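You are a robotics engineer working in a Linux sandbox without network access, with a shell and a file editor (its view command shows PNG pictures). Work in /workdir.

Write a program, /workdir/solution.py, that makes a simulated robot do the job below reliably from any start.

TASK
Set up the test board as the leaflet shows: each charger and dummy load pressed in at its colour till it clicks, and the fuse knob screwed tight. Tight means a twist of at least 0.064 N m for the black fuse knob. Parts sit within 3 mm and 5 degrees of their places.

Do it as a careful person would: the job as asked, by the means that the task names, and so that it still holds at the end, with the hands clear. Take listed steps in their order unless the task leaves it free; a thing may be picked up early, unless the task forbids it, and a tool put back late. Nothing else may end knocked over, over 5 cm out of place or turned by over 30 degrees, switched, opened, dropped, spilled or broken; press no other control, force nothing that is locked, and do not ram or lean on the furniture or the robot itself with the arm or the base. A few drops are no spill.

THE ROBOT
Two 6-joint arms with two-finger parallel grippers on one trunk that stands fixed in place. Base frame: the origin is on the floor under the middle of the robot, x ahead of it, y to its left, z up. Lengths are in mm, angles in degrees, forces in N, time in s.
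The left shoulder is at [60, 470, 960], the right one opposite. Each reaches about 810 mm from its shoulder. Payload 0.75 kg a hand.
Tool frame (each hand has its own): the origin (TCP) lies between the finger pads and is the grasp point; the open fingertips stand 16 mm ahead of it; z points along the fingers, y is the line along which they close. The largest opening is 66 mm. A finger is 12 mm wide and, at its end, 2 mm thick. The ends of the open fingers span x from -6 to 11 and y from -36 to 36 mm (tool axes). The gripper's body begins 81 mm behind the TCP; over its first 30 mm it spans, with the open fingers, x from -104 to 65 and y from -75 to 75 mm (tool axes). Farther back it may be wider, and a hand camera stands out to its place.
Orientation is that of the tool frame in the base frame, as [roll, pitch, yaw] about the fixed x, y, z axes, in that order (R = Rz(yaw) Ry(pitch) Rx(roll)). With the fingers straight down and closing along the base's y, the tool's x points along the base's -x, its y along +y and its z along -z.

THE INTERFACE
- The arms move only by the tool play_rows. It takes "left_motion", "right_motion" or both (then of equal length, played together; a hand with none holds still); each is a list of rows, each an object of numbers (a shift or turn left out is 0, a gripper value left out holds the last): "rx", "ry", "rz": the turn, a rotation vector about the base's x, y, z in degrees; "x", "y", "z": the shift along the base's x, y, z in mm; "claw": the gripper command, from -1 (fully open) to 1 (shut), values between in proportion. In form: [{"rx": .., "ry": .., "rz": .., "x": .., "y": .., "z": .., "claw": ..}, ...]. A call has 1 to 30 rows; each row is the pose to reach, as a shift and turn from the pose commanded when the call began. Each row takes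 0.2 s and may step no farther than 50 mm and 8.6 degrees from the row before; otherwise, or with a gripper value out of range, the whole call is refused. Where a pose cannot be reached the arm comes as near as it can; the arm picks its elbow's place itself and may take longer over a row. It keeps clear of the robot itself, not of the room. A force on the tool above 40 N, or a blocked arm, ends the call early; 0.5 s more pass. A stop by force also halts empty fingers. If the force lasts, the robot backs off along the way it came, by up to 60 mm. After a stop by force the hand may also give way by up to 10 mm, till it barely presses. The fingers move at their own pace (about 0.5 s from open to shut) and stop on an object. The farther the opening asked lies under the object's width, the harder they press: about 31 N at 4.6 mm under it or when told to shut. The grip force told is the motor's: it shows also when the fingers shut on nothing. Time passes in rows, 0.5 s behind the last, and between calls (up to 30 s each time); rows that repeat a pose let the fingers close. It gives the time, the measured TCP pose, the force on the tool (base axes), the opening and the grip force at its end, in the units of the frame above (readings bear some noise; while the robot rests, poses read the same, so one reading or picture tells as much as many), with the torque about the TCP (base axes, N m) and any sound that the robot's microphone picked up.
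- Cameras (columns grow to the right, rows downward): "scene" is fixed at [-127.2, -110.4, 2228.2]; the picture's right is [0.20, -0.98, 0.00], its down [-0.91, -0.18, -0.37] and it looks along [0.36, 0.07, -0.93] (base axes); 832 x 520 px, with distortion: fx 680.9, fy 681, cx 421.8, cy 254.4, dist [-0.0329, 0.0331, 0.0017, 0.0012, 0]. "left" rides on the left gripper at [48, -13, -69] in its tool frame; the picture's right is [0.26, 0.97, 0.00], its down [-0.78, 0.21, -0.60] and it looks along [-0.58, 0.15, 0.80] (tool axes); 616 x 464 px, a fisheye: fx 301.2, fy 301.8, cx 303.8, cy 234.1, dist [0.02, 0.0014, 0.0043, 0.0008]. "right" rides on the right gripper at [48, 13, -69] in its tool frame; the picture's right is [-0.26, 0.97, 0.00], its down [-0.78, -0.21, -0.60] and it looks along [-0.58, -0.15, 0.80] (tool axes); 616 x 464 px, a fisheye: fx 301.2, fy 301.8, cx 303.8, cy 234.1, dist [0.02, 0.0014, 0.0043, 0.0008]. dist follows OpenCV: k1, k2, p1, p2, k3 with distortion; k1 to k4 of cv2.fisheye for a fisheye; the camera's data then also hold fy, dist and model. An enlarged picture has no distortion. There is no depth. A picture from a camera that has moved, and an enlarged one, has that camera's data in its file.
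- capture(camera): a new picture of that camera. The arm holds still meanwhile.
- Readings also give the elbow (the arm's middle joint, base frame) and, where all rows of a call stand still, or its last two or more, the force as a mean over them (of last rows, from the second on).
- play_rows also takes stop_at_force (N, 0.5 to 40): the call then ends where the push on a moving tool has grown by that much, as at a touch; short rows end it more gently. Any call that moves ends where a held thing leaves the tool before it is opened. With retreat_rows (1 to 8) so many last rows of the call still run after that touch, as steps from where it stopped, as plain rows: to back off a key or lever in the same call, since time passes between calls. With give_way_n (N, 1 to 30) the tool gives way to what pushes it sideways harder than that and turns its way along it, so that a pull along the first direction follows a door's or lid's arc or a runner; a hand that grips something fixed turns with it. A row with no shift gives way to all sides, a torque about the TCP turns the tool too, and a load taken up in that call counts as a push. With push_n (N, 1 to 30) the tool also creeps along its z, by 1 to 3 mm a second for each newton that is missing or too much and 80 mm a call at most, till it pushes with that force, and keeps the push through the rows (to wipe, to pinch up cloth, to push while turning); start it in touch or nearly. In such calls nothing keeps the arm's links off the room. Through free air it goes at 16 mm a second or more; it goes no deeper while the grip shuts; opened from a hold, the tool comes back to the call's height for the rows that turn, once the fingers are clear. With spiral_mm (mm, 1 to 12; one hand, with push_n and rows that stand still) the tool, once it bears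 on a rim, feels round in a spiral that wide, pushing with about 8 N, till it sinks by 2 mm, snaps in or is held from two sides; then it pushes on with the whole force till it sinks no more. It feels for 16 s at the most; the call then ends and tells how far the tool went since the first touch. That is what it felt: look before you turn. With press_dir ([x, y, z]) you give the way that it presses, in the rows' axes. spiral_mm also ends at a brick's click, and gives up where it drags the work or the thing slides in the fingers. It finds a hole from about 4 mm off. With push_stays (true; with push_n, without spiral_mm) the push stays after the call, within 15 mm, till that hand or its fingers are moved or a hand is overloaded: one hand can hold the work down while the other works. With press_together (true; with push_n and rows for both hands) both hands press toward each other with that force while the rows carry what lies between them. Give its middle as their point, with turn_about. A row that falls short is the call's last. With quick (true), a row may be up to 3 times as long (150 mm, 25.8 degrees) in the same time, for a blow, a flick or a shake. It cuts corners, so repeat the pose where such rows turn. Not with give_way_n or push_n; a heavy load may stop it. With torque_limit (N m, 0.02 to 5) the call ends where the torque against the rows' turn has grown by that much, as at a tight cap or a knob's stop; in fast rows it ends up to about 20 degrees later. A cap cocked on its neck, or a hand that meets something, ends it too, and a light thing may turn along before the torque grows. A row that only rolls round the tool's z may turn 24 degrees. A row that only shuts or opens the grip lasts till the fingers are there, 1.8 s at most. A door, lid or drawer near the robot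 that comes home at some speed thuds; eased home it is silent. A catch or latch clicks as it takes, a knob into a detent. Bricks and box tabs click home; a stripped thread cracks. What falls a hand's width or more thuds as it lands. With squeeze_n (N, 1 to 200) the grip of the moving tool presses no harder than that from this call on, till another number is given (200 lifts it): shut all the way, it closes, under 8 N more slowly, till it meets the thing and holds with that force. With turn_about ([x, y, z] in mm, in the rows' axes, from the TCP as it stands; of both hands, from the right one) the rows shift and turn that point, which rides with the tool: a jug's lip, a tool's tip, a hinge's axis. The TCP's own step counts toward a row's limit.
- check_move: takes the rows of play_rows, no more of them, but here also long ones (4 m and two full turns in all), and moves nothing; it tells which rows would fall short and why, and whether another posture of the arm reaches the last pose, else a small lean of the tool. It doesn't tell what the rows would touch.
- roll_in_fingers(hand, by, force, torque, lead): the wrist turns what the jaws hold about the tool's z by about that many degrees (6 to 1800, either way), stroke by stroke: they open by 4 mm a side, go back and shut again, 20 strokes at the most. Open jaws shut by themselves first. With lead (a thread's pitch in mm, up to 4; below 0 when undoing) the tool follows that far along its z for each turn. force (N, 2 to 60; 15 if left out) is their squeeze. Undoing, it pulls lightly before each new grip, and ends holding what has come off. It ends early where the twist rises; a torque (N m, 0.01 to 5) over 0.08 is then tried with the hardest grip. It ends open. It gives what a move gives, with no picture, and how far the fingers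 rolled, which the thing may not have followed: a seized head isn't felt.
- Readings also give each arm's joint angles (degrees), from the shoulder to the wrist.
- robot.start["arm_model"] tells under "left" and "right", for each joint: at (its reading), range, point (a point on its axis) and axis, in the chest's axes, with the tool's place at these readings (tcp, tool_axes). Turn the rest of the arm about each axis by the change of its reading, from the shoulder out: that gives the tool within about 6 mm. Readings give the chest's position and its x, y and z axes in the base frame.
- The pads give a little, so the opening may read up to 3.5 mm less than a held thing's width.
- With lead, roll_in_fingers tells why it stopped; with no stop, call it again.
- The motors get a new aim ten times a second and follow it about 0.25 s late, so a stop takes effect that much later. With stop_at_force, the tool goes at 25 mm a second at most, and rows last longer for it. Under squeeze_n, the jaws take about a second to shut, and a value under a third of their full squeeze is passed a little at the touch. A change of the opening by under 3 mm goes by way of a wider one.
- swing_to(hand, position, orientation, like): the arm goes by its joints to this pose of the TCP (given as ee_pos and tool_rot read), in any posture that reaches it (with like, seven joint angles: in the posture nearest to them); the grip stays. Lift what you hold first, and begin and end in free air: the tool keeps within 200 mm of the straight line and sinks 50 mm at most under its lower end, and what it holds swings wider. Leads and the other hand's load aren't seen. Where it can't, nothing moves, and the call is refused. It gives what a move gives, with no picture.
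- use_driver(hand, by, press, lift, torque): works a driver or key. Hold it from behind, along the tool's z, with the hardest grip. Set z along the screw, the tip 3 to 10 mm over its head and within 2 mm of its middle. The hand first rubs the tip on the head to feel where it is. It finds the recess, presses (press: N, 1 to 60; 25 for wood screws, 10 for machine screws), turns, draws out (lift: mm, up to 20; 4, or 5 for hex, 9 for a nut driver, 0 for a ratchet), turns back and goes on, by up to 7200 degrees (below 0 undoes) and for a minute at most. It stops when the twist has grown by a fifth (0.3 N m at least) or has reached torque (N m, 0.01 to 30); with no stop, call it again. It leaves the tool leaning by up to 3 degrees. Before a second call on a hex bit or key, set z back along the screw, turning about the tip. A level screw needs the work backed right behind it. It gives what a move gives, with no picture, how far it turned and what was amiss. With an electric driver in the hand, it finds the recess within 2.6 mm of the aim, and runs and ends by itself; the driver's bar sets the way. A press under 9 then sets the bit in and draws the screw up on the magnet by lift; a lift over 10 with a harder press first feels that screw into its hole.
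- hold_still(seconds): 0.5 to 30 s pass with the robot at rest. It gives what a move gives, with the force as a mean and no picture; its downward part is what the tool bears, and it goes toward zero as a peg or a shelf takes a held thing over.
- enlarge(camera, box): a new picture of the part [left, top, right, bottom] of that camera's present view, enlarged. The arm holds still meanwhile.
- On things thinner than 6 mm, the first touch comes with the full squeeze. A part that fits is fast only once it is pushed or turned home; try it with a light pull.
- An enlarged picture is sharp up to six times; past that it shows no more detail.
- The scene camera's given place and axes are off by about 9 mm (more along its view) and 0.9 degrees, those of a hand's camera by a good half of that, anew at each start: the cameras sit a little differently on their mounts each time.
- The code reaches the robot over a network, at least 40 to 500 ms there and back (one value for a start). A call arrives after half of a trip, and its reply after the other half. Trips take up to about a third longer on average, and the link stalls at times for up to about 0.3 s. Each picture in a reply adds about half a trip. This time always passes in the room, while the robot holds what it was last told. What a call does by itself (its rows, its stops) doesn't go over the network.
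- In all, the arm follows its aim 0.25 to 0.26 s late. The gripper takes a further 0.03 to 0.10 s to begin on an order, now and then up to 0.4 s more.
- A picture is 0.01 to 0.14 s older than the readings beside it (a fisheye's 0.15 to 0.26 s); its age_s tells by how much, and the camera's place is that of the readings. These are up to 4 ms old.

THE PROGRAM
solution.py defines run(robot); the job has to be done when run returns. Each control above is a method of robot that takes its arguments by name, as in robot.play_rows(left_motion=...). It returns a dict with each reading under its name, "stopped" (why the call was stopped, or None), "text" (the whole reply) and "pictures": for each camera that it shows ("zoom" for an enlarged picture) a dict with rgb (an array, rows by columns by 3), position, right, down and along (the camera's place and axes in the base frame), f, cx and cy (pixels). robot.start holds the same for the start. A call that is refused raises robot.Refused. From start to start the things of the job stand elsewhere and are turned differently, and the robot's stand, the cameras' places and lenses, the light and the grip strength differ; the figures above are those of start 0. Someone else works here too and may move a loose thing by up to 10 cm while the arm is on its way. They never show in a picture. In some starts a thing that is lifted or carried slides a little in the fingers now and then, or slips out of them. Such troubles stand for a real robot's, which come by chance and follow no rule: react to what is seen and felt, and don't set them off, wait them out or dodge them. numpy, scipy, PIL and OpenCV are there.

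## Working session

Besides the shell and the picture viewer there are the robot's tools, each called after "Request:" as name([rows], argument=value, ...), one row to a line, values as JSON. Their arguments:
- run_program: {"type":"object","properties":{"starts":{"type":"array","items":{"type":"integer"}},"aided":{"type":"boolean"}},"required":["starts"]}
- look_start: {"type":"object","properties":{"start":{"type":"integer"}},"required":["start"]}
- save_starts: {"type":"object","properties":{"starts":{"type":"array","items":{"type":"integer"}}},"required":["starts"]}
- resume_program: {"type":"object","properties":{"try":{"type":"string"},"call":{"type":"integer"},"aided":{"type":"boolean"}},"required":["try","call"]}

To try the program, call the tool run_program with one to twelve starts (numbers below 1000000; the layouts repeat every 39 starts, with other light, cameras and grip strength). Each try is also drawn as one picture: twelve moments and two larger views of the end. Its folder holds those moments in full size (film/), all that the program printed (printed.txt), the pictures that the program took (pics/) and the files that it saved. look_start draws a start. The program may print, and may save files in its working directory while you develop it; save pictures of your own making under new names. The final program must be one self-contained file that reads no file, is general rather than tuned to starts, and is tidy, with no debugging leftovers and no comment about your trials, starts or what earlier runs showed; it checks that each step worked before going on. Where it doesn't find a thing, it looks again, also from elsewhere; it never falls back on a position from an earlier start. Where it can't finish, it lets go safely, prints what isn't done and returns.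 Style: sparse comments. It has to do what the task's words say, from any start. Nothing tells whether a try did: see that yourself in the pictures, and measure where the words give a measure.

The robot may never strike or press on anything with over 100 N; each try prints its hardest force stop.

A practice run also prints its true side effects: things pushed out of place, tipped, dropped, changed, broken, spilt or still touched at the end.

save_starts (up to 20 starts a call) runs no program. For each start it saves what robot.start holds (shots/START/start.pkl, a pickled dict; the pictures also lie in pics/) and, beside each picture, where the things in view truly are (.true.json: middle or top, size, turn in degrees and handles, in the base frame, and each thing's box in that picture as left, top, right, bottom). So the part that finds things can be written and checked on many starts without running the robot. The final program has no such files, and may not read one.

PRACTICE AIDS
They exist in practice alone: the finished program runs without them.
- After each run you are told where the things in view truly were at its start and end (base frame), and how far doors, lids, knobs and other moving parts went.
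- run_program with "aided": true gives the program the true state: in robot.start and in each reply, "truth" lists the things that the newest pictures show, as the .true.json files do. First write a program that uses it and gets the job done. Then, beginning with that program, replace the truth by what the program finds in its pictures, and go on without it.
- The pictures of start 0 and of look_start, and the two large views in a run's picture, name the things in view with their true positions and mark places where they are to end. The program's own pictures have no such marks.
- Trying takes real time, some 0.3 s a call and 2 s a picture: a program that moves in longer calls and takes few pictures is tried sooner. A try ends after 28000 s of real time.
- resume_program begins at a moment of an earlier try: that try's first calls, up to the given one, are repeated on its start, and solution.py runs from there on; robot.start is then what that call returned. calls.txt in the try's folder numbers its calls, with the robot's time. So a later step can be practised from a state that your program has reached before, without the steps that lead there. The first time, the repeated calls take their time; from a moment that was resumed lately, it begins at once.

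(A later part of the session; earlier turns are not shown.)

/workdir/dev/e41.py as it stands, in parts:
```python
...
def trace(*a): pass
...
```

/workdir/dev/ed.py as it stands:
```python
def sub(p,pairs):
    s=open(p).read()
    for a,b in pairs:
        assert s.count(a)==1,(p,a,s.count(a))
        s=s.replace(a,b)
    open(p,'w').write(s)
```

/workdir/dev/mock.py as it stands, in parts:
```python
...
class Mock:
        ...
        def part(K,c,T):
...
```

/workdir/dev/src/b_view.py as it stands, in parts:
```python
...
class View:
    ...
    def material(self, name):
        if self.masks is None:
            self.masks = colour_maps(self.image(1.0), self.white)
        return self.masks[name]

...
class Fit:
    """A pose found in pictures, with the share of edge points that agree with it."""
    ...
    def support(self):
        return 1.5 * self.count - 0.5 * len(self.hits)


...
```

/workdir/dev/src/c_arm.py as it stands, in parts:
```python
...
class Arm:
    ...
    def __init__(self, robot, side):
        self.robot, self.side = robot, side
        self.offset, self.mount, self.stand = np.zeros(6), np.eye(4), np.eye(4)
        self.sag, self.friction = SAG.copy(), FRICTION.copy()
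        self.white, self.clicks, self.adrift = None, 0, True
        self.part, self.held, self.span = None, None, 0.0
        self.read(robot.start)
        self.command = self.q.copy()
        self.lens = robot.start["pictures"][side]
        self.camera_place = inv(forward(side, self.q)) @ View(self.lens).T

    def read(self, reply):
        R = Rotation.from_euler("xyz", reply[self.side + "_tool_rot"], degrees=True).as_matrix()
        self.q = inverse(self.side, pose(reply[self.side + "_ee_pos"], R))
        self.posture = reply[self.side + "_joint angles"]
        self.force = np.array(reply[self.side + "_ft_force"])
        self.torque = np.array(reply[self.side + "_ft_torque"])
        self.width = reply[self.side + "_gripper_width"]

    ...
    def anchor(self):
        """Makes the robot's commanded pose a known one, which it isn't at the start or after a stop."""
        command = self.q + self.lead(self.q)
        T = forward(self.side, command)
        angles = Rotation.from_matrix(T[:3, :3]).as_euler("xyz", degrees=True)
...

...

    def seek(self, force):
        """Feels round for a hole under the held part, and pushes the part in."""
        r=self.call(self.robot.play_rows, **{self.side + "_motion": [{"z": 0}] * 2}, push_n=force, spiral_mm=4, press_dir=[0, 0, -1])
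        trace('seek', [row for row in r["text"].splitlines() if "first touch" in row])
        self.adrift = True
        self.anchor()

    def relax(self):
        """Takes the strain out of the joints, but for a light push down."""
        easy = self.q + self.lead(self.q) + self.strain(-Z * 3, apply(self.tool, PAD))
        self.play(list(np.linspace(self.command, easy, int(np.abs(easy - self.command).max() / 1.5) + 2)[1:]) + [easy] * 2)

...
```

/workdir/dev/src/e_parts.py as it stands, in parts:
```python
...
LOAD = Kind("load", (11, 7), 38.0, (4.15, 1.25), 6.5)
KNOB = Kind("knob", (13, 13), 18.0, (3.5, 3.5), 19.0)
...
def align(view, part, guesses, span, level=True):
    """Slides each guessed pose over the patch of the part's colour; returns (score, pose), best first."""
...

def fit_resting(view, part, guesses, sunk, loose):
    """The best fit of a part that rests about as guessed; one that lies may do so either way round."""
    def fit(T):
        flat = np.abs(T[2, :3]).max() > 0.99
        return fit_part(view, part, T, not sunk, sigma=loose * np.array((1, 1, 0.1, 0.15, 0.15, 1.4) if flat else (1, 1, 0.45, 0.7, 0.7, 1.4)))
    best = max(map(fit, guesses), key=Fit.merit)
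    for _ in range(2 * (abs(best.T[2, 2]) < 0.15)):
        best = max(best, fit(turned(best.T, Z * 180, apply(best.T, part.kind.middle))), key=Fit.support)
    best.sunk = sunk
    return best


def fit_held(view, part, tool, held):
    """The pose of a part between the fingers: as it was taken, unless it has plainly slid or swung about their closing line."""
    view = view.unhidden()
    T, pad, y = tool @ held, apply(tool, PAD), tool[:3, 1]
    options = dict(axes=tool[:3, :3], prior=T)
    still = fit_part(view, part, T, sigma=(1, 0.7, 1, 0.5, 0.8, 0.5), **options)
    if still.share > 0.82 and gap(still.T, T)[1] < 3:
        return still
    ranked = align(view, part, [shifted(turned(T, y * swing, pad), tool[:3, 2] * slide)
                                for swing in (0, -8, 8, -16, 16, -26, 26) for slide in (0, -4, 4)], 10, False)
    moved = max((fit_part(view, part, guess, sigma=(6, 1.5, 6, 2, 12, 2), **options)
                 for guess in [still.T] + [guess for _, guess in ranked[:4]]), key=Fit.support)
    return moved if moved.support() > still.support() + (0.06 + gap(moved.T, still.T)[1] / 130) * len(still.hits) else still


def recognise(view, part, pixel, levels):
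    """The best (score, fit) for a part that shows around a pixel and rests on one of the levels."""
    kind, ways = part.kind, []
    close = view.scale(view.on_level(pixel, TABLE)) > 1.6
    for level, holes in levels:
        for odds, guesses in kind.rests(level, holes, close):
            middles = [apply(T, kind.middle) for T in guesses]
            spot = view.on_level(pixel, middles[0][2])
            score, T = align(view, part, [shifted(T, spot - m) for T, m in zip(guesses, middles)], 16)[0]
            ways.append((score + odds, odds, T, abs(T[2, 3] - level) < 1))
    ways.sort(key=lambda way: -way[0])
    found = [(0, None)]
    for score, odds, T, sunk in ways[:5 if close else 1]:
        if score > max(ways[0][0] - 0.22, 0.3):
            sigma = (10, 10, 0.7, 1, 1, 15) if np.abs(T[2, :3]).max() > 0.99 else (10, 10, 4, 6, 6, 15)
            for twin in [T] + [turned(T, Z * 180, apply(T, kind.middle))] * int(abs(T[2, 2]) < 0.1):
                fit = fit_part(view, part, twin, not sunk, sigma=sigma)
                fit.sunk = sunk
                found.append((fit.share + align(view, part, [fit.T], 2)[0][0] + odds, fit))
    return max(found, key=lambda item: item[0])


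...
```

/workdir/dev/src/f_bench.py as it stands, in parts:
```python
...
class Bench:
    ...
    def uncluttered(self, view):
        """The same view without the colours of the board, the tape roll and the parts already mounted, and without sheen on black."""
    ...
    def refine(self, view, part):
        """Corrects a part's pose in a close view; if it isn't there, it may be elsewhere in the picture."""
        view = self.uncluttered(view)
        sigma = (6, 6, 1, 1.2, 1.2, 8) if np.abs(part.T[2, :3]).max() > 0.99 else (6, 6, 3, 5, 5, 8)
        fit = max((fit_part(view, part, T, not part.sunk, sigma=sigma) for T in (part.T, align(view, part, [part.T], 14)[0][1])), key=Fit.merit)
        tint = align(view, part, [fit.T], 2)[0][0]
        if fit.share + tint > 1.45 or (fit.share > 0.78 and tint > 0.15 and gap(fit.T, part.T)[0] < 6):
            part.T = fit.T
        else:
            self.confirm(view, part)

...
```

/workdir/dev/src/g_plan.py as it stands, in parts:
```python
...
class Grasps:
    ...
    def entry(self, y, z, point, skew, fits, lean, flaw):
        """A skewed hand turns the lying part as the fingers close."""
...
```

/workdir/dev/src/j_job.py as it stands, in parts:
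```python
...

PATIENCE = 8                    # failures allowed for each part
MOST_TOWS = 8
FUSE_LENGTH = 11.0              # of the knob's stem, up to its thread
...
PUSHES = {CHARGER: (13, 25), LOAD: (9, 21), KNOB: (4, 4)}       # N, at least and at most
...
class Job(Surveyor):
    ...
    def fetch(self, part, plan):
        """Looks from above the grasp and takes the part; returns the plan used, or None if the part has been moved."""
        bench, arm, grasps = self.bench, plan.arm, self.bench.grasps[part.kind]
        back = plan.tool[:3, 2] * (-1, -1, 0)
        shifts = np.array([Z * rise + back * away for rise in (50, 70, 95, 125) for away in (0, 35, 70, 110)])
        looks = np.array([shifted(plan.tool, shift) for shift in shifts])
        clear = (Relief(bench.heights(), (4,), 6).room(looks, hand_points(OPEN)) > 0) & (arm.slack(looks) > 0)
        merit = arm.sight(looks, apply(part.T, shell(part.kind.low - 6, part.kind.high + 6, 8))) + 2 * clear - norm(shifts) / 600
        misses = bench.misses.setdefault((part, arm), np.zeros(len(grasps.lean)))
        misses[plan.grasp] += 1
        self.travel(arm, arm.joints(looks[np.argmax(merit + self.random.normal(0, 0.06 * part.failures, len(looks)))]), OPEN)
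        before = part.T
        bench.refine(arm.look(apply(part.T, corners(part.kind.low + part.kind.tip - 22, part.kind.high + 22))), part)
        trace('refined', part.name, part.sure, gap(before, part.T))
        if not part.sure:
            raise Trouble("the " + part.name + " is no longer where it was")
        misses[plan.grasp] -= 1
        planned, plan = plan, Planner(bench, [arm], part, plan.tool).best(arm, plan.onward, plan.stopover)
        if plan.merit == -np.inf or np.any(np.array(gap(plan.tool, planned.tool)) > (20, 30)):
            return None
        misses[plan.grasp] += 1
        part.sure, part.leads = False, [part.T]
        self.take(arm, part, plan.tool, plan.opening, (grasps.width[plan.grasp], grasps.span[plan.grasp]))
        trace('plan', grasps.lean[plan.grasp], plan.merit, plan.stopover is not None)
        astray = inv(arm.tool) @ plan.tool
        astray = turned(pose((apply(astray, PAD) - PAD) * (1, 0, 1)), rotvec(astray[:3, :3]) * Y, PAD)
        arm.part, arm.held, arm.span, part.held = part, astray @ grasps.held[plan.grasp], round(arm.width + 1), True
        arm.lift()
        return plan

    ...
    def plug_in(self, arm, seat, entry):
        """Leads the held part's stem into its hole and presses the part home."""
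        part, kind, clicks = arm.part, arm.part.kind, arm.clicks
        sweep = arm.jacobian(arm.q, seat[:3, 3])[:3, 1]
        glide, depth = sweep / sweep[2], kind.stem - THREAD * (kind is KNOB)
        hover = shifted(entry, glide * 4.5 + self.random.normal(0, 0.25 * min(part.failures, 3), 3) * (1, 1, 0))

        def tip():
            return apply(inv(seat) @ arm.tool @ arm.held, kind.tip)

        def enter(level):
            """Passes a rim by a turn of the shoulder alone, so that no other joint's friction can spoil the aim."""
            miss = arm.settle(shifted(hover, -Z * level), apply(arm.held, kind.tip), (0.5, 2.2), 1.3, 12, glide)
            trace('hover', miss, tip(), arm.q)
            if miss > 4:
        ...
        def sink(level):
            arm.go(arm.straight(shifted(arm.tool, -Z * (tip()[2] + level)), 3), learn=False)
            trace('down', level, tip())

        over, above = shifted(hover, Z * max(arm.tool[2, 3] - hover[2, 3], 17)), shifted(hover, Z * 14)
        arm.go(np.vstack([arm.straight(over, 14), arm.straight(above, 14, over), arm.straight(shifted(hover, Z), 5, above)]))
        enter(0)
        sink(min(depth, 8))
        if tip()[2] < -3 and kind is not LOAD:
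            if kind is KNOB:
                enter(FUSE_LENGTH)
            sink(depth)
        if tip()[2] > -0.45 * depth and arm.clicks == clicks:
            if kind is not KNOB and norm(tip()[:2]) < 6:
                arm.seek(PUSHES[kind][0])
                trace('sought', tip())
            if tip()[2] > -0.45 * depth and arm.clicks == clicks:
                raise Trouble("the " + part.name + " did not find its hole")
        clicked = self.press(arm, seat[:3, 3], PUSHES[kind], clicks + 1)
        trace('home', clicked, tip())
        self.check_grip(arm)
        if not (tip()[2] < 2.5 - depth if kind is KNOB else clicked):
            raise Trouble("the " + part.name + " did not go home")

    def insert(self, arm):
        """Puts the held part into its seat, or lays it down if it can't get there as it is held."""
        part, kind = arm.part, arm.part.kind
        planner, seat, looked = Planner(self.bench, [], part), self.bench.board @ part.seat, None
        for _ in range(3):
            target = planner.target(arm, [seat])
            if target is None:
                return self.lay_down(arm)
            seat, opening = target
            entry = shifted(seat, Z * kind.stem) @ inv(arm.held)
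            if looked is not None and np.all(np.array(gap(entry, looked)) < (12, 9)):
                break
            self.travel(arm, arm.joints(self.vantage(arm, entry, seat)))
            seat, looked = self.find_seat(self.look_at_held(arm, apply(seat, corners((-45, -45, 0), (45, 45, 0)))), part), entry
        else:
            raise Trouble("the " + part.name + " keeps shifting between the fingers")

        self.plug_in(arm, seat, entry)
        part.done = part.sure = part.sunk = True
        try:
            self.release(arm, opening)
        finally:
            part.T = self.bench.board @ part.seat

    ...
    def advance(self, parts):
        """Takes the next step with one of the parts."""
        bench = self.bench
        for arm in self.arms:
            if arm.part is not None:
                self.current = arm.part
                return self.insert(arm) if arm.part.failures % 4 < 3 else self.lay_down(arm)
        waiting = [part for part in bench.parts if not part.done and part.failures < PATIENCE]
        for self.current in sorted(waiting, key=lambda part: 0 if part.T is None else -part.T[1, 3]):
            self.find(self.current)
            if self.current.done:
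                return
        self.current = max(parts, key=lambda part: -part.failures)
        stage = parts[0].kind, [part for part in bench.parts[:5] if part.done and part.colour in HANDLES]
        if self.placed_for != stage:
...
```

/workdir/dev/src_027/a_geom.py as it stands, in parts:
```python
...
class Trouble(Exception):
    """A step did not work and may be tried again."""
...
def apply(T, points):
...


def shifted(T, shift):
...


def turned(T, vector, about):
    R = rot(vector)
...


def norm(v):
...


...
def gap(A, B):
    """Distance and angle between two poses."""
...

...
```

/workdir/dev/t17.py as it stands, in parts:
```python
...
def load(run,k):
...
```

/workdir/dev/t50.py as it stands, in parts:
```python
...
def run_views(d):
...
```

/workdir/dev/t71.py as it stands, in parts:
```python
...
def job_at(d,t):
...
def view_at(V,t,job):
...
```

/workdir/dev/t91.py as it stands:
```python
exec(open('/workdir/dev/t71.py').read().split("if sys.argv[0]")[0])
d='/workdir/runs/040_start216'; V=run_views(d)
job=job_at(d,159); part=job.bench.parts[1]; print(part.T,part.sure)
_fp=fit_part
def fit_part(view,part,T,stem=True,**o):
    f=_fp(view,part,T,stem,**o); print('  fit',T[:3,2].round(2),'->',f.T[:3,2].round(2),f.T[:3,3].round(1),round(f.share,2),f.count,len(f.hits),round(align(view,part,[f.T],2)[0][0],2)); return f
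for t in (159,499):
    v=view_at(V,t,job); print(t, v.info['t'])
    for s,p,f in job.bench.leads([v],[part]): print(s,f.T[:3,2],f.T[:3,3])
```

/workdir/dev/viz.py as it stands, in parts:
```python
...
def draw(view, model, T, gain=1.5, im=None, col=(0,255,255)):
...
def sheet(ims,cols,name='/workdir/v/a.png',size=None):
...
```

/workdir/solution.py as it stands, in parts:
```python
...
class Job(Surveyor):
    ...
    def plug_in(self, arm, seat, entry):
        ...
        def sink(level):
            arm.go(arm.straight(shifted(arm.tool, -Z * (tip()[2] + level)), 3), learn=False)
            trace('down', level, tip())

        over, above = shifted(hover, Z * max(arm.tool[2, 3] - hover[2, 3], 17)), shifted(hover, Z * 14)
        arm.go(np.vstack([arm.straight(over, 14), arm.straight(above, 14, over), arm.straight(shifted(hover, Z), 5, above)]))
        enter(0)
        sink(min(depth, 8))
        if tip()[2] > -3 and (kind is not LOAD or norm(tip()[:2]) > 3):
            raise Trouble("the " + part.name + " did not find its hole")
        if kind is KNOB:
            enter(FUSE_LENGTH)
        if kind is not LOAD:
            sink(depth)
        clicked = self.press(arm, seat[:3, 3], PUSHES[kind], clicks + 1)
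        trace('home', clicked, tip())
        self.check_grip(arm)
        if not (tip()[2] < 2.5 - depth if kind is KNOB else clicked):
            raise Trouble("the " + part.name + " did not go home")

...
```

```bash
cd /workdir/dev
PYTHONPATH=. python3 - <<'E'
from ed import sub
import re
s=open('src/c_arm.py').read(); i=s.index('    def seek('); j=s.index('    def relax('); open('src/c_arm.py','w').write(s[:i]+s[j:])
sub('src/c_arm.py',[("self.part, self.held, self.span = None, None, 0.0","self.part, self.held, self.span, self.tries = None, None, 0.0, 0")])
sub('src/j_job.py',[('''        if tip()[2] < -3 and kind is not LOAD:
            if kind is KNOB:
                enter(FUSE_LENGTH)
            sink(depth)
        if tip()[2] > -0.45 * depth and arm.clicks == clicks:
            if kind is not KNOB and norm(tip()[:2]) < 6:
                arm.seek(PUSHES[kind][0])
                trace('sought', tip())
            if tip()[2] > -0.45 * depth and arm.clicks == clicks:
                raise Trouble("the " + part.name + " did not find its hole")
''','''        if tip()[2] > -3 and (kind is not LOAD or norm(tip()[:2]) > 3):
            raise Trouble("the " + part.name + " did not find its hole")
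        if kind is KNOB:
            enter(FUSE_LENGTH)
        if kind is not LOAD:
            sink(depth)
'''),
("PATIENCE = 8                    # failures allowed for each part\n","PATIENCE = 12                   # failures allowed for each part\nAIMS = (0, 0, 1.3, -1.3)        # how far aside to aim, try by try with one grasp\n"),
("""        hover = shifted(entry, glide * 4.5 + self.random.normal(0, 0.25 * min(part.failures, 3), 3) * (1, 1, 0))
""","""        aside = AIMS[arm.tries - 1] * np.cross(entry[:3, 1], Z) + self.random.normal(0, 0.1 * min(part.failures, 7), 3) * (1, 1, 0)
        hover = shifted(entry, glide * 4.5 + aside)
"""),
("""        arm.part, arm.held, arm.span, part.held = part, astray @ grasps.held[plan.grasp], round(arm.width + 1), True
""","""        arm.part, arm.held, arm.span, arm.tries = part, astray @ grasps.held[plan.grasp], round(arm.width + 1), 0
        part.held = True
"""),
("""        part, kind = arm.part, arm.part.kind
        planner, seat, looked""","""        part, kind, arm.tries = arm.part, arm.part.kind, arm.tries + 1
        planner, seat, looked"""),
("if arm.part.failures % 4 < 3 else","if arm.tries < len(AIMS) else"),
])
sub('src/e_parts.py',[('''            sigma = (10, 10, 0.7, 1, 1, 15) if np.abs(T[2, :3]).max() > 0.99 else (10, 10, 4, 6, 6, 15)
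            for twin in [T] + [turned(T, Z * 180, apply(T, kind.middle))] * int(abs(T[2, 2]) < 0.1):
                fit = fit_part(view, part, twin, not sunk, sigma=sigma)
                fit.sunk = sunk
                found.append((fit.share + align(view, part, [fit.T], 2)[0][0] + odds, fit))
''','''            fit = fit_resting(view, part, [T], sunk, (10, 10, 0.7, 1, 1, 15), (10, 10, 4, 6, 6, 15))
            found.append((fit.share + fit.tint + odds, fit))
''')])
s=open('src/e_parts.py').read(); i=s.index('def fit_resting('); j=s.index('def fit_held(')
s=s[:i]+'''def fit_resting(view, part, guesses, sunk, flat, leaning):
    """The best fit of a resting part, which may lie either way round; flat and leaning tell how far it may be from the guesses."""
    def fit(T):
        found = fit_part(view, part, T, not sunk, sigma=flat if np.abs(T[2, :3]).max() > 0.99 else leaning)
        found.sunk, found.tint = sunk, align(view, part, [found.T], 2)[0][0]
        return found
    best = other = max(map(fit, guesses), key=Fit.merit)
    for _ in range(2 * (abs(best.T[2, 2]) < 0.15)):
        other = fit(turned(other.T, Z * 180, apply(other.T, part.kind.middle)))
        best = max(best, other, key=lambda found: found.share + found.tint)
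    return best


'''+s[j:]
open('src/e_parts.py','w').write(s)
sub('src/f_bench.py',[('''        sigma = (6, 6, 1, 1.2, 1.2, 8) if np.abs(part.T[2, :3]).max() > 0.99 else (6, 6, 3, 5, 5, 8)
        fit = max((fit_part(view, part, T, not part.sunk, sigma=sigma) for T in (part.T, align(view, part, [part.T], 14)[0][1])), key=Fit.merit)
        tint = align(view, part, [fit.T], 2)[0][0]
        if fit.share + tint > 1.45 or (fit.share > 0.78 and tint > 0.15 and gap(fit.T, part.T)[0] < 6):
''','''        guesses = part.T, align(view, part, [part.T], 14)[0][1]
        fit = fit_resting(view, part, guesses, part.sunk, (6, 6, 1, 1.2, 1.2, 8), (6, 6, 3, 5, 5, 8))
        if fit.share + fit.tint > 1.45 or (fit.share > 0.78 and fit.tint > 0.15 and gap(fit.T, part.T)[0] < 6):
''')])
E
cat > t93.py <<'E'
exec(open('/workdir/dev/t71.py').read().split("if sys.argv[0]")[0])
import os
from multiprocessing import Pool
_fp=fit_part; LOG=[]
def fit_part(view,part,T,stem=True,**o):
    f=_fp(view,part,T,stem,**o); LOG.append(f); return f
def one(d):
    V=run_views(d); out=[]
    L=[l.split() for l in open(d+'/trace.txt')]
    for w in L:
        if w[1]=='refined':
            t=int(w[0]); ts=sorted(int(f.split('job')[-1][:-4]) for f in glob.glob(d+'/job*.pkl'))
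            job=job_at(d,t); part=next(p for p in job.bench.parts if p.name==' '.join(w[2:4]))
            if not part.sure or abs(part.T[2,2])>0.15 : continue
            v=view_at(V,t,job); T0=part.T.copy(); LOG.clear(); job.bench.refine(v,part)
            out.append(f"{d[-12:]} {t} {part.name} {w[4]} {part.sure} gap {gap(T0,part.T)[0]:.1f} {gap(T0,part.T)[1]:.0f} "+' '.join(f"{f.share:.2f}+{getattr(f,'tint',0):.2f}" for f in LOG[:4]))
    return out
D=[d for d in sorted(glob.glob('/workdir/runs/03[5-7]_*')+glob.glob('/workdir/runs/040_*')) if os.path.exists(d+'/views.pkl')]
with Pool(6) as p:
    for o in p.map(one,D): print('\n'.join(o))
E
nproc; OMP_NUM_THREADS=1 python3 t93.py 2>&1 | tail -70; python3 t91.py
```

```text
2
035_start143 358 yellow charger True True gap 1.5 1 0.98+0.94 0.98+0.94 0.62+0.94 0.98+0.94
035_start143 401 white charger True True gap 1.8 1 0.95+0.92 0.95+0.92 0.70+0.92 0.95+0.92
035_start143 487 blue charger True True gap 2.0 0 0.95+0.93 0.95+0.93 0.83+0.94 0.95+0.93
036_start164 400 yellow charger True True gap 0.5 0 0.91+0.95 0.91+0.95 0.69+0.95 0.91+0.95
036_start164 599 red charger True True gap 0.8 2 0.87+0.94 0.86+0.94 0.68+0.94 0.90+0.94
036_start164 698 blue charger True True gap 0.8 0 0.85+0.83 0.85+0.83 0.71+0.83 0.86+0.83
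036_start185 292 white charger True True gap 1.3 1 0.90+0.93 0.90+0.93 0.68+0.93 0.90+0.93
036_start185 358 blue charger True True gap 2.4 1 0.90+0.87 0.90+0.87 0.70+0.87 0.90+0.87
036_start185 442 yellow charger True True gap 0.9 1 0.95+0.94 0.95+0.94 0.70+0.94 0.95+0.94
036_start194 259 white charger True True gap 0.8 1 0.88+0.92 0.88+0.92 0.73+0.92 0.88+0.92
036_start194 374 blue charger True True gap 1.1 0 0.92+0.90 0.92+0.90 0.85+0.90 0.92+0.90
036_start194 447 yellow charger True True gap 0.4 0 0.96+0.78 0.96+0.78 0.73+0.78 0.96+0.78
036_start194 737 black knob True True gap 2.0 2 0.79+0.85 0.79+0.85 0.65+0.84 0.79+0.85
037_start195 326 blue charger True True gap 1.1 0 0.90+0.93 0.90+0.93 0.69+0.94 0.90+0.93
037_start195 406 white charger True True gap 0.7 1 0.80+0.88 0.80+0.88 0.76+0.88 0.80+0.88
037_start195 479 yellow charger True True gap 0.5 1 0.88+0.87 0.88+0.87 0.70+0.87 0.88+0.87
037_start196 291 green charger True True gap 0.9 1 0.89+0.86 0.89+0.86 0.68+0.86 0.89+0.86
037_start196 418 yellow charger True True gap 0.4 0 0.90+0.94 0.90+0.94 0.70+0.94 0.90+0.94
037_start196 491 blue charger True True gap 1.5 1 0.92+0.94 0.92+0.94 0.69+0.95 0.93+0.94
037_start197 402 yellow charger True True gap 0.6 0 0.89+0.93 0.89+0.93 0.69+0.93 0.90+0.93
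037_start198 296 white charger True True gap 0.6 1 0.98+0.93 0.98+0.93 0.64+0.93 0.98+0.93
037_start198 406 yellow charger True True gap 0.7 0 0.85+0.86 0.85+0.86 0.67+0.86 0.85+0.86
037_start198 490 blue charger True True gap 3.0 1 0.84+0.93 0.84+0.93 0.73+0.93 0.84+0.93
037_start200 319 blue charger True True gap 0.8 2 0.92+0.94 0.93+0.94 0.69+0.94 0.95+0.94
037_start200 372 white charger True True gap 0.8 0 0.88+0.86 0.88+0.86 0.74+0.86 0.88+0.86
037_start200 465 red charger True True gap 1.7 5 0.97+0.79 0.97+0.79 0.78+0.79 0.97+0.79
037_start200 550 yellow charger True True gap 0.7 1 0.96+0.95 0.96+0.95 0.70+0.95 0.96+0.95
037_start201 325 white charger True True gap 0.4 0 0.91+0.93 0.91+0.93 0.65+0.93 0.91+0.93
037_start201 405 blue charger True True gap 0.9 0 0.91+0.93 0.91+0.93 0.76+0.93 0.91+0.93
040_start204 328 green charger True True gap 1.0 2 0.95+0.83 0.55+0.87 0.74+0.83 0.95+0.83
040_start204 446 yellow charger True True gap 0.8 1 0.91+0.94 0.90+0.94 0.71+0.93 0.91+0.93
040_start204 556 blue charger True True gap 0.4 0 0.91+0.92 0.91+0.92 0.79+0.92 0.91+0.92
040_start205 444 white charger True True gap 0.7 0 0.88+0.82 0.88+0.82 0.69+0.83 0.87+0.83
040_start205 558 blue charger True True gap 1.4 1 0.89+0.94 0.89+0.94 0.67+0.94 0.89+0.94

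040_start207 280 green charger True True gap 0.5 1 0.84+0.95 0.84+0.95 0.66+0.95 0.84+0.95
040_start207 533 blue charger True True gap 0.2 0 0.93+0.88 0.93+0.88 0.67+0.87 0.93+0.88
040_start208 404 yellow charger True True gap 0.4 1 0.92+0.94 0.92+0.94 0.70+0.94 0.92+0.94
040_start208 460 white charger True True gap 0.5 0 0.85+0.92 0.85+0.92 0.80+0.92 0.84+0.92
040_start208 585 blue charger True True gap 0.2 1 0.74+0.83 0.74+0.83 0.68+0.83 0.74+0.83



040_start212 399 yellow charger True True gap 1.5 2 0.87+0.92 0.86+0.92 0.70+0.92 0.87+0.92
040_start212 499 white charger True True gap 0.7 1 0.89+0.93 0.89+0.93 0.68+0.93 0.89+0.93
040_start212 645 blue charger True True gap 1.0 1 0.95+0.92 0.95+0.92 0.76+0.92 0.96+0.92
040_start213 454 white charger True True gap 1.7 0 0.86+0.91 0.86+0.91 0.63+0.91 0.86+0.91
040_start213 524 blue charger True True gap 0.9 0 0.86+0.92 0.86+0.92 0.73+0.92 0.87+0.92
040_start214 326 red charger True True gap 0.6 0 0.86+0.94 0.86+0.94 0.63+0.94 0.86+0.94
040_start214 653 blue charger True True gap 0.4 2 0.82+0.93 0.82+0.93 0.65+0.94 0.82+0.93
040_start216 499 white charger True True gap 45.3 180 0.60+0.91 0.69+0.90 0.90+0.90 0.68+0.90
040_start216 754 yellow charger True True gap 1.0 1 0.87+0.87 0.87+0.87 0.70+0.88 0.86+0.87
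040_start216 1246 black knob True True gap 0.0 0 0.79+0.59 0.79+0.59 0.75+0.59 0.79+0.59
040_start216 1259 black knob True True gap 0.3 0 0.66+0.85 0.67+0.85 0.58+0.84 0.72+0.85
040_start216 1269 black knob True True gap 18.6 179 0.78+0.82 0.77+0.82 0.94+0.82 0.77+0.82
[[  0.46   0.01  -0.89 398.14]
 [ -0.89  -0.02  -0.46 408.72]
 [ -0.02   1.    -0.   761.99]
 [  0.     0.     0.     1.  ]] False
159 159
  fit [0.87 0.5  0.  ] -> [ 0.89  0.45 -0.  ] [359.2 386.8 761.6] 0.75 121 161 0.85
  fit [-0.89 -0.45 -0.  ] -> [-0.89 -0.45  0.  ] [398.5 406.6 761.3] 0.87 146 167 0.85
  fit [0.89 0.45 0.  ] -> [ 0.89  0.45 -0.  ] [359.2 386.9 761.4] 0.75 121 161 0.85
  fit [0. 0. 1.] -> [-0.04 -0.02  1.  ] [385.  393.8 769.3] 0.5 68 135 0.88
  fit [0.87 0.5  0.  ] -> [0.89 0.45 0.03] [360.7 384.3 767.7] 0.42 66 159 0.68
  fit [-0.89 -0.45  0.03] -> [-0.89 -0.46 -0.03] [399.5 404.9 768.1] 0.49 81 166 0.69
  fit [ 0.89  0.46 -0.03] -> [0.89 0.45 0.03] [360.7 384.2 767.8] 0.42 66 159 0.68
  fit [-0.83 -0.48  0.28] -> [-0.87 -0.46  0.19] [398.  406.3 761. ] 0.56 116 209 0.81
  fit [ 0. -0. -1.] -> [ 0.02 -0.07 -1.  ] [376.1 395.6 794.7] 0.32 54 169 0.75
1.7249453785176763 [-0.89 -0.45  0.  ] [398.55 406.61 761.33]
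499 499
  fit [0.87 0.5  0.  ] -> [ 0.89  0.45 -0.  ] [360.1 388.2 761.5] 0.69 116 169 0.9
  fit [-0.89 -0.45 -0.  ] -> [-0.89 -0.45  0.  ] [399.4 407.9 761.4] 0.9 147 163 0.9
  fit [0.89 0.45 0.  ] -> [ 0.89  0.45 -0.  ] [360.1 388.2 761.5] 0.68 115 169 0.9
  fit [-0.83 -0.48  0.28] -> [-0.89 -0.44  0.13] [399.4 408.  760.5] 0.8 99 124 0.88
  fit [0.89 0.44 0.13] -> [0.89 0.45 0.03] [360.4 388.2 761.1] 0.62 104 169 0.89
  fit [-0.89 -0.45  0.03] -> [-0.89 -0.45  0.  ] [399.4 407.9 761.3] 0.91 148 163 0.9
  fit [ 0.78  0.45 -0.42] -> [ 0.83  0.41 -0.37] [360.1 388.  773.4] 0.65 125 193 0.87
  fit [0. 0. 1.] -> [-0.  0.  1.] [392.5 399.4 769.2] 0.44 73 167 0.73
1.8015005416665342 [-0.89 -0.45  0.  ] [399.38 407.86 761.39]
```

```bash
cd /workdir/dev; awk '$1>=1235 && $1<1312' ../runs/040_start216/trace.txt | cut -c1-150; PYTHONPATH=. python3 - <<'E'
from ed import sub
sub('src/e_parts.py',[('''    best = other = max(map(fit, guesses), key=Fit.merit)
''','''    best = other = first = max(map(fit, guesses), key=Fit.merit)
'''),("key=lambda found: found.share + found.tint)","key=lambda found: found.support() / len(first.hits) + found.tint)")])
E
cat > t94.py <<'E'
exec(open('/workdir/dev/t71.py').read().split("if sys.argv[0]")[0])
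d='/workdir/runs/040_start216'; V=run_views(d); ims=[]
for t in (1246,1259,1269):
    job=job_at(d,t-1); part=job.bench.parts[10]; v=view_at(V,t,job); T0=part.T.copy()
    job.bench.refine(v,part); print(t,v.info['t'],T0[:3,2],part.T[:3,2],part.T[:3,3],part.sure)
    ims.append(draw(v,KNOB.edges,part.T,2))
sheet(ims,3,size=(520,520))
E
python3 t94.py
```

```text
1240 --- advance wall 3167 cpu 204
1240 cost now 9.00
1246 refined black knob True (17.80 179.79)
1246 --- advance wall 3183 cpu 208
1259 refined black knob True (18.47 179.71)
1259 --- advance wall 3203 cpu 210
1269 refined black knob True (0.93 0.34)
1282 gripped black knob right 1.04 24.30 (26 26) [ 20.14 60.54 52.48 -23.49 34.16 37.98]
1282 plan 125 19.14 True
1295 held black knob 0.66 100 [ 0.28 -0.09 -0.75] [ 0.1 -0.22 0.15]
1310 --- advance wall 3283 cpu 213
1246 1246 [ 1.   -0.08  0.01] [ 1.   -0.08  0.01] [ 706.49 -289.68  762.78] False
1259 1259 [-1.    0.08 -0.01] [ 1.   -0.07  0.01] [ 705.79 -288.9   762.92] True
1269 1269 [ 1.   -0.07  0.01] [ 1.   -0.07  0.01] [ 706.5  -289.47  763.05] True
```

View /workdir/v/a.png

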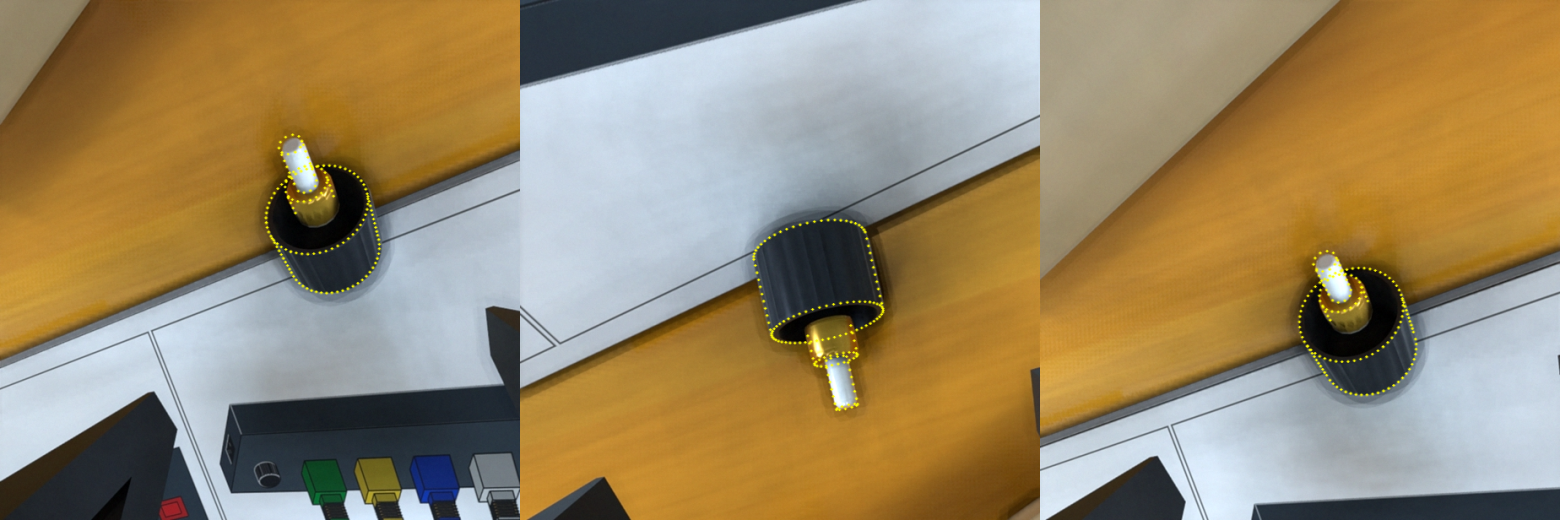

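```bash
cd /workdir; ls shots/21 shots/21/pics; python3 - <<'E'
import json,glob
for f in glob.glob('/workdir/shots/21/pics/*scene*.true.json'):
    d=json.load(open(f)); 
    for t in (d if isinstance(d,list) else d.get('things',d)):
        print(str(t)[:200])
E
grep -E "^(1[0-9][0-9]|2[0-4][0-9]) " runs/040_start216/trace.txt | head; cd dev; python3 - <<'E'
exec(open('/workdir/dev/t71.py').read().split("if sys.argv[0]")[0])
d='/workdir/runs/040_start216'
for t in (116,291,1240):
    job=job_at(d,t); p=job.bench.parts[10]; print(t,p.T[:3,3],p.T[:3,2],p.sure)
E
```

```text
shots/21:
pics
start.pkl

shots/21/pics:
000_left.json
000_left.png
000_left.true.json
000_right.json
000_right.png
000_right.true.json
000_scene.json
000_scene.png
000_scene.true.json
{'name': 'test board', 'centre': [568.0, 98.0, 772.0], 'size': [380.0, 110.0, 45.0], 'yaw': 164.0, 'tilt': 0, 'foot_top_z': [750.0, 795.0], 'box': [327, 150, 479, 299]}
{'name': 'red charger', 'centre': [560.0, 266.0, 788.0], 'size': [36.0, 24.0, 63.0], 'yaw': -90.0, 'tilt': 0, 'foot_top_z': [757.0, 820.0], 'box': [328, 178, 349, 200]}
{'name': 'red dummy load', 'centre': [505.0, -378.0, 792.0], 'size': [22.0, 14.0, 44.0], 'yaw': -70.0, 'tilt': 0, 'foot_top_z': [769.0, 814.0], 'box': [583, 332, 597, 344]}
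{'name': 'white charger', 'centre': [387.0, 404.0, 762.0], 'size': [36.0, 24.0, 63.0], 'yaw': 117.0, 'tilt': 90, 'foot_top_z': [750.0, 774.0], 'box': [240, 220, 260, 246]}
{'name': 'white dummy load', 'centre': [606.0, -269.0, 792.0], 'size': [22.0, 14.0, 44.0], 'yaw': -70.0, 'tilt': 0, 'foot_top_z': [769.0, 814.0], 'box': [554, 269, 568, 282]}
{'name': 'blue charger', 'centre': [626.0, 266.0, 788.0], 'size': [36.0, 24.0, 63.0], 'yaw': -90.0, 'tilt': 0, 'foot_top_z': [757.0, 820.0], 'box': [343, 155, 363, 178]}
{'name': 'blue dummy load', 'centre': [482.0, -314.0, 792.0], 'size': [22.0, 14.0, 44.0], 'yaw': -70.0, 'tilt': 0, 'foot_top_z': [769.0, 814.0], 'box': [550, 328, 564, 339]}
{'name': 'yellow charger', 'centre': [498.0, 453.0, 762.0], 'size': [36.0, 24.0, 63.0], 'yaw': 128.0, 'tilt': 90, 'foot_top_z': [750.0, 774.0], 'box': [248, 169, 265, 176]}
{'name': 'yellow dummy load', 'centre': [567.0, -355.0, 792.0], 'size': [22.0, 14.0, 44.0], 'yaw': -70.0, 'tilt': 0, 'foot_top_z': [769.0, 814.0], 'box': [584, 302, 598, 314]}
{'name': 'green charger', 'centre': [494.0, 266.0, 788.0], 'size': [36.0, 24.0, 63.0], 'yaw': -90.0, 'tilt': 0, 'foot_top_z': [757.0, 820.0], 'box': [314, 201, 334, 220]}
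{'name': 'green dummy load', 'centre': [544.0, -291.0, 792.0], 'size': [22.0, 14.0, 44.0], 'yaw': -70.0, 'tilt': 0, 'foot_top_z': [769.0, 814.0], 'box': [553, 298, 566, 310]}
{'name': 'black fuse knob', 'centre': [711.0, -283.0, 763.0], 'size': [26.0, 26.0, 37.0], 'yaw': -93.0, 'tilt': 90, 'foot_top_z': [747.0, 779.0], 'box': [578, 234, 592, 251]}
{'name': 'charger block', 'centre': [560.0, 300.0, 763.0], 'size': [150.0, 200.0, 26.0], 'yaw': -90.0, 'tilt': 0, 'foot_top_z': [750.0, 776.0], 'box': [297, 141, 377, 240]}
{'name': 'load block', 'centre': [555.0, -323.0, 763.0], 'size': [150.0, 200.0, 26.0], 'yaw': -70.0, 'tilt': 0, 'foot_top_z': [750.0, 776.0], 'box': [533, 262, 610, 361]}
116 --- advance wall 1167 cpu 117
238 refined green charger True (2.45 0.77)Traceback (most recent call last):
  File "<stdin>", line 4, in <module>
TypeError: 'NoneType' object is not subscriptable
```

```bash
cd /workdir/dev; python3 - <<'E'
import json,cv2,numpy as np
exec(open('viz.py').read())
ims=[]
for s in range(39):
    d=json.load(open(f'/workdir/shots/{s}/pics/000_scene.true.json')); d=d if isinstance(d,list) else d['things']
    im=cv2.imread(f'/workdir/shots/{s}/pics/000_scene.png')
    k=[t for t in d if 'knob' in t['name']]
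    if not k: ims.append(np.zeros((190,190,3),np.uint8)); print(s,'none'); continue
    b=k[0]['box']; c=cv2.resize(cv2.getRectSubPix(im,(76,76),((b[0]+b[2])/2,(b[1]+b[3])/2)),(190,190),interpolation=cv2.INTER_CUBIC)
    c=cv2.convertScaleAbs(c,alpha=1.3)
    cv2.putText(c,f"{s} {k[0]['centre'][0]:.0f},{k[0]['centre'][1]:.0f} t{k[0]['tilt']}",(2,14),0,0.5,(0,255,0),1); ims.append(c)
sheet(ims,8)
E
```

```text
(no output)
```

View /workdir/v/a.png

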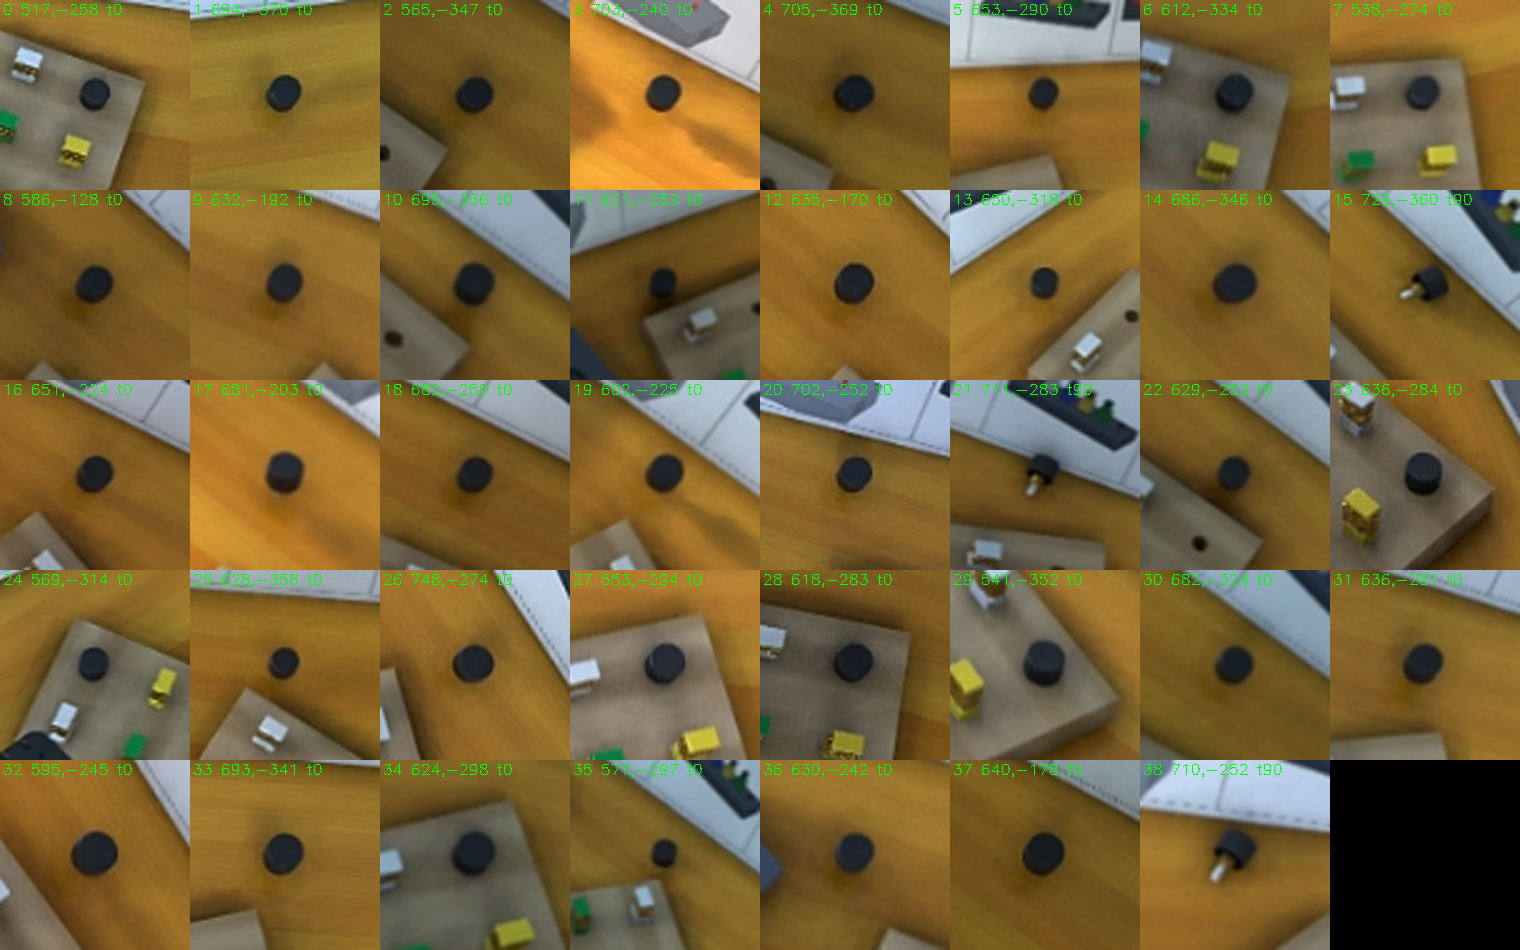

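```bash
cd /workdir/dev; cat > t95.py <<'E'
exec(open('/workdir/dev/t71.py').read().split("if sys.argv[0]")[0])
d='/workdir/runs/040_start216'; V=run_views(d); ims=[]
_fp=fit_part
def fit_part(view,part,T,stem=True,**o):
    f=_fp(view,part,T,stem,**o); print('  fit',T[:3,2].round(2),'->',f.T[:3,2].round(2),f.T[:3,3].round(1),round(f.share,2),f.count,len(f.hits),round(align(view,part,[f.T],2)[0][0],2)); return f
for t in (1246,1259,1269):
    job=job_at(d,t-1); part=job.bench.parts[10]; v=view_at(V,t,job); T0=part.T.copy(); print(t)
    job.bench.refine(v,part); print(t,v.info['t'],T0[:3,2],part.T[:3,2],part.T[:3,3],part.sure)
    u=job.bench.uncluttered(v); c=v.rgb[...,::-1].copy(); c[u.material('black')]=(255,0,255); c[v.hidden>0]//=2
    ims.append(c)
sheet(ims,3,size=(520,520))
E
python3 t95.py
```

```text
1246
  fit [ 1.   -0.08  0.01] -> [ 1.   -0.07  0.01] [ 706.2 -289.2  763.1] 0.74 114 155 0.59
  fit [ 1.   -0.08  0.01] -> [ 1.   -0.07  0.01] [ 706.3 -289.2  763.1] 0.74 115 155 0.59
  fit [-1.    0.07  0.01] -> [-1.    0.08 -0.01] [ 724.2 -290.6  763.3] 0.79 81 103 0.59
  fit [ 1.   -0.08 -0.01] -> [ 1.   -0.07  0.01] [ 706.2 -289.2  763.1] 0.74 114 155 0.59
  fit [ 1. -0.  0.] -> [ 1.   -0.07  0.01] [ 706.2 -289.2  763.1] 0.74 114 155 0.59
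  fit [-1.    0.07  0.01] -> [-1.    0.08 -0.01] [ 724.2 -290.6  763.3] 0.79 81 103 0.6
  fit [ 1.   -0.08 -0.01] -> [ 1.   -0.07  0.01] [ 706.2 -289.2  763.2] 0.75 116 155 0.59
  fit [-0.82  0.22  0.53] -> [-0.82  0.18  0.54] [ 711.7 -288.8  768.8] 0.7 42 60 0.6
  fit [ 0.45  0.78 -0.42] -> [ 0.33  0.81 -0.48] [ 710.9 -297.6  768.3] 0.33 51 155 0.62
  fit [-0.25  0.93  0.28] -> [-0.2   0.96  0.18] [ 714.1 -297.8  764.7] 0.4 47 118 0.61
  fit [ 0. -0. -1.] -> [ 0.01 -0.01 -1.  ] [ 720.9 -290.5  767.8] 0.31 48 155 0.56
1246 1246 [ 1.   -0.08  0.01] [ 1.   -0.08  0.01] [ 706.49 -289.68  762.78] False
1259
  fit [-1.    0.08 -0.01] -> [-1.    0.09 -0.03] [ 723.3 -290.3  764.5] 0.57 79 139 0.84
  fit [-1.    0.08 -0.01] -> [-1.    0.09 -0.03] [ 723.3 -290.3  764.5] 0.57 79 139 0.84
  fit [ 1.   -0.09 -0.03] -> [ 1.   -0.07  0.01] [ 705.8 -288.9  762.9] 0.7 109 156 0.85
  fit [-1.    0.07  0.01] -> [-1.    0.09 -0.03] [ 723.3 -290.4  764.3] 0.6 83 139 0.84
1259 1259 [-1.    0.08 -0.01] [ 1.   -0.07  0.01] [ 705.79 -288.9   762.92] True
1269
  fit [ 1.   -0.07  0.01] -> [ 1.   -0.07  0.01] [ 706.5 -289.5  763. ] 0.78 120 154 0.82
  fit [ 1.   -0.07  0.01] -> [ 1.   -0.07  0.01] [ 706.5 -289.5  763. ] 0.77 119 154 0.82
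  fit [-1.    0.07  0.01] -> [-1.    0.06 -0.01] [ 724.4 -290.6  763.2] 0.94 93 99 0.82
  fit [ 1.   -0.06 -0.01] -> [ 1.   -0.07  0.01] [ 706.4 -289.5  763.1] 0.77 119 154 0.82
1269 1269 [ 1.   -0.07  0.01] [ 1.   -0.07  0.01] [ 706.5  -289.47  763.05] True
```

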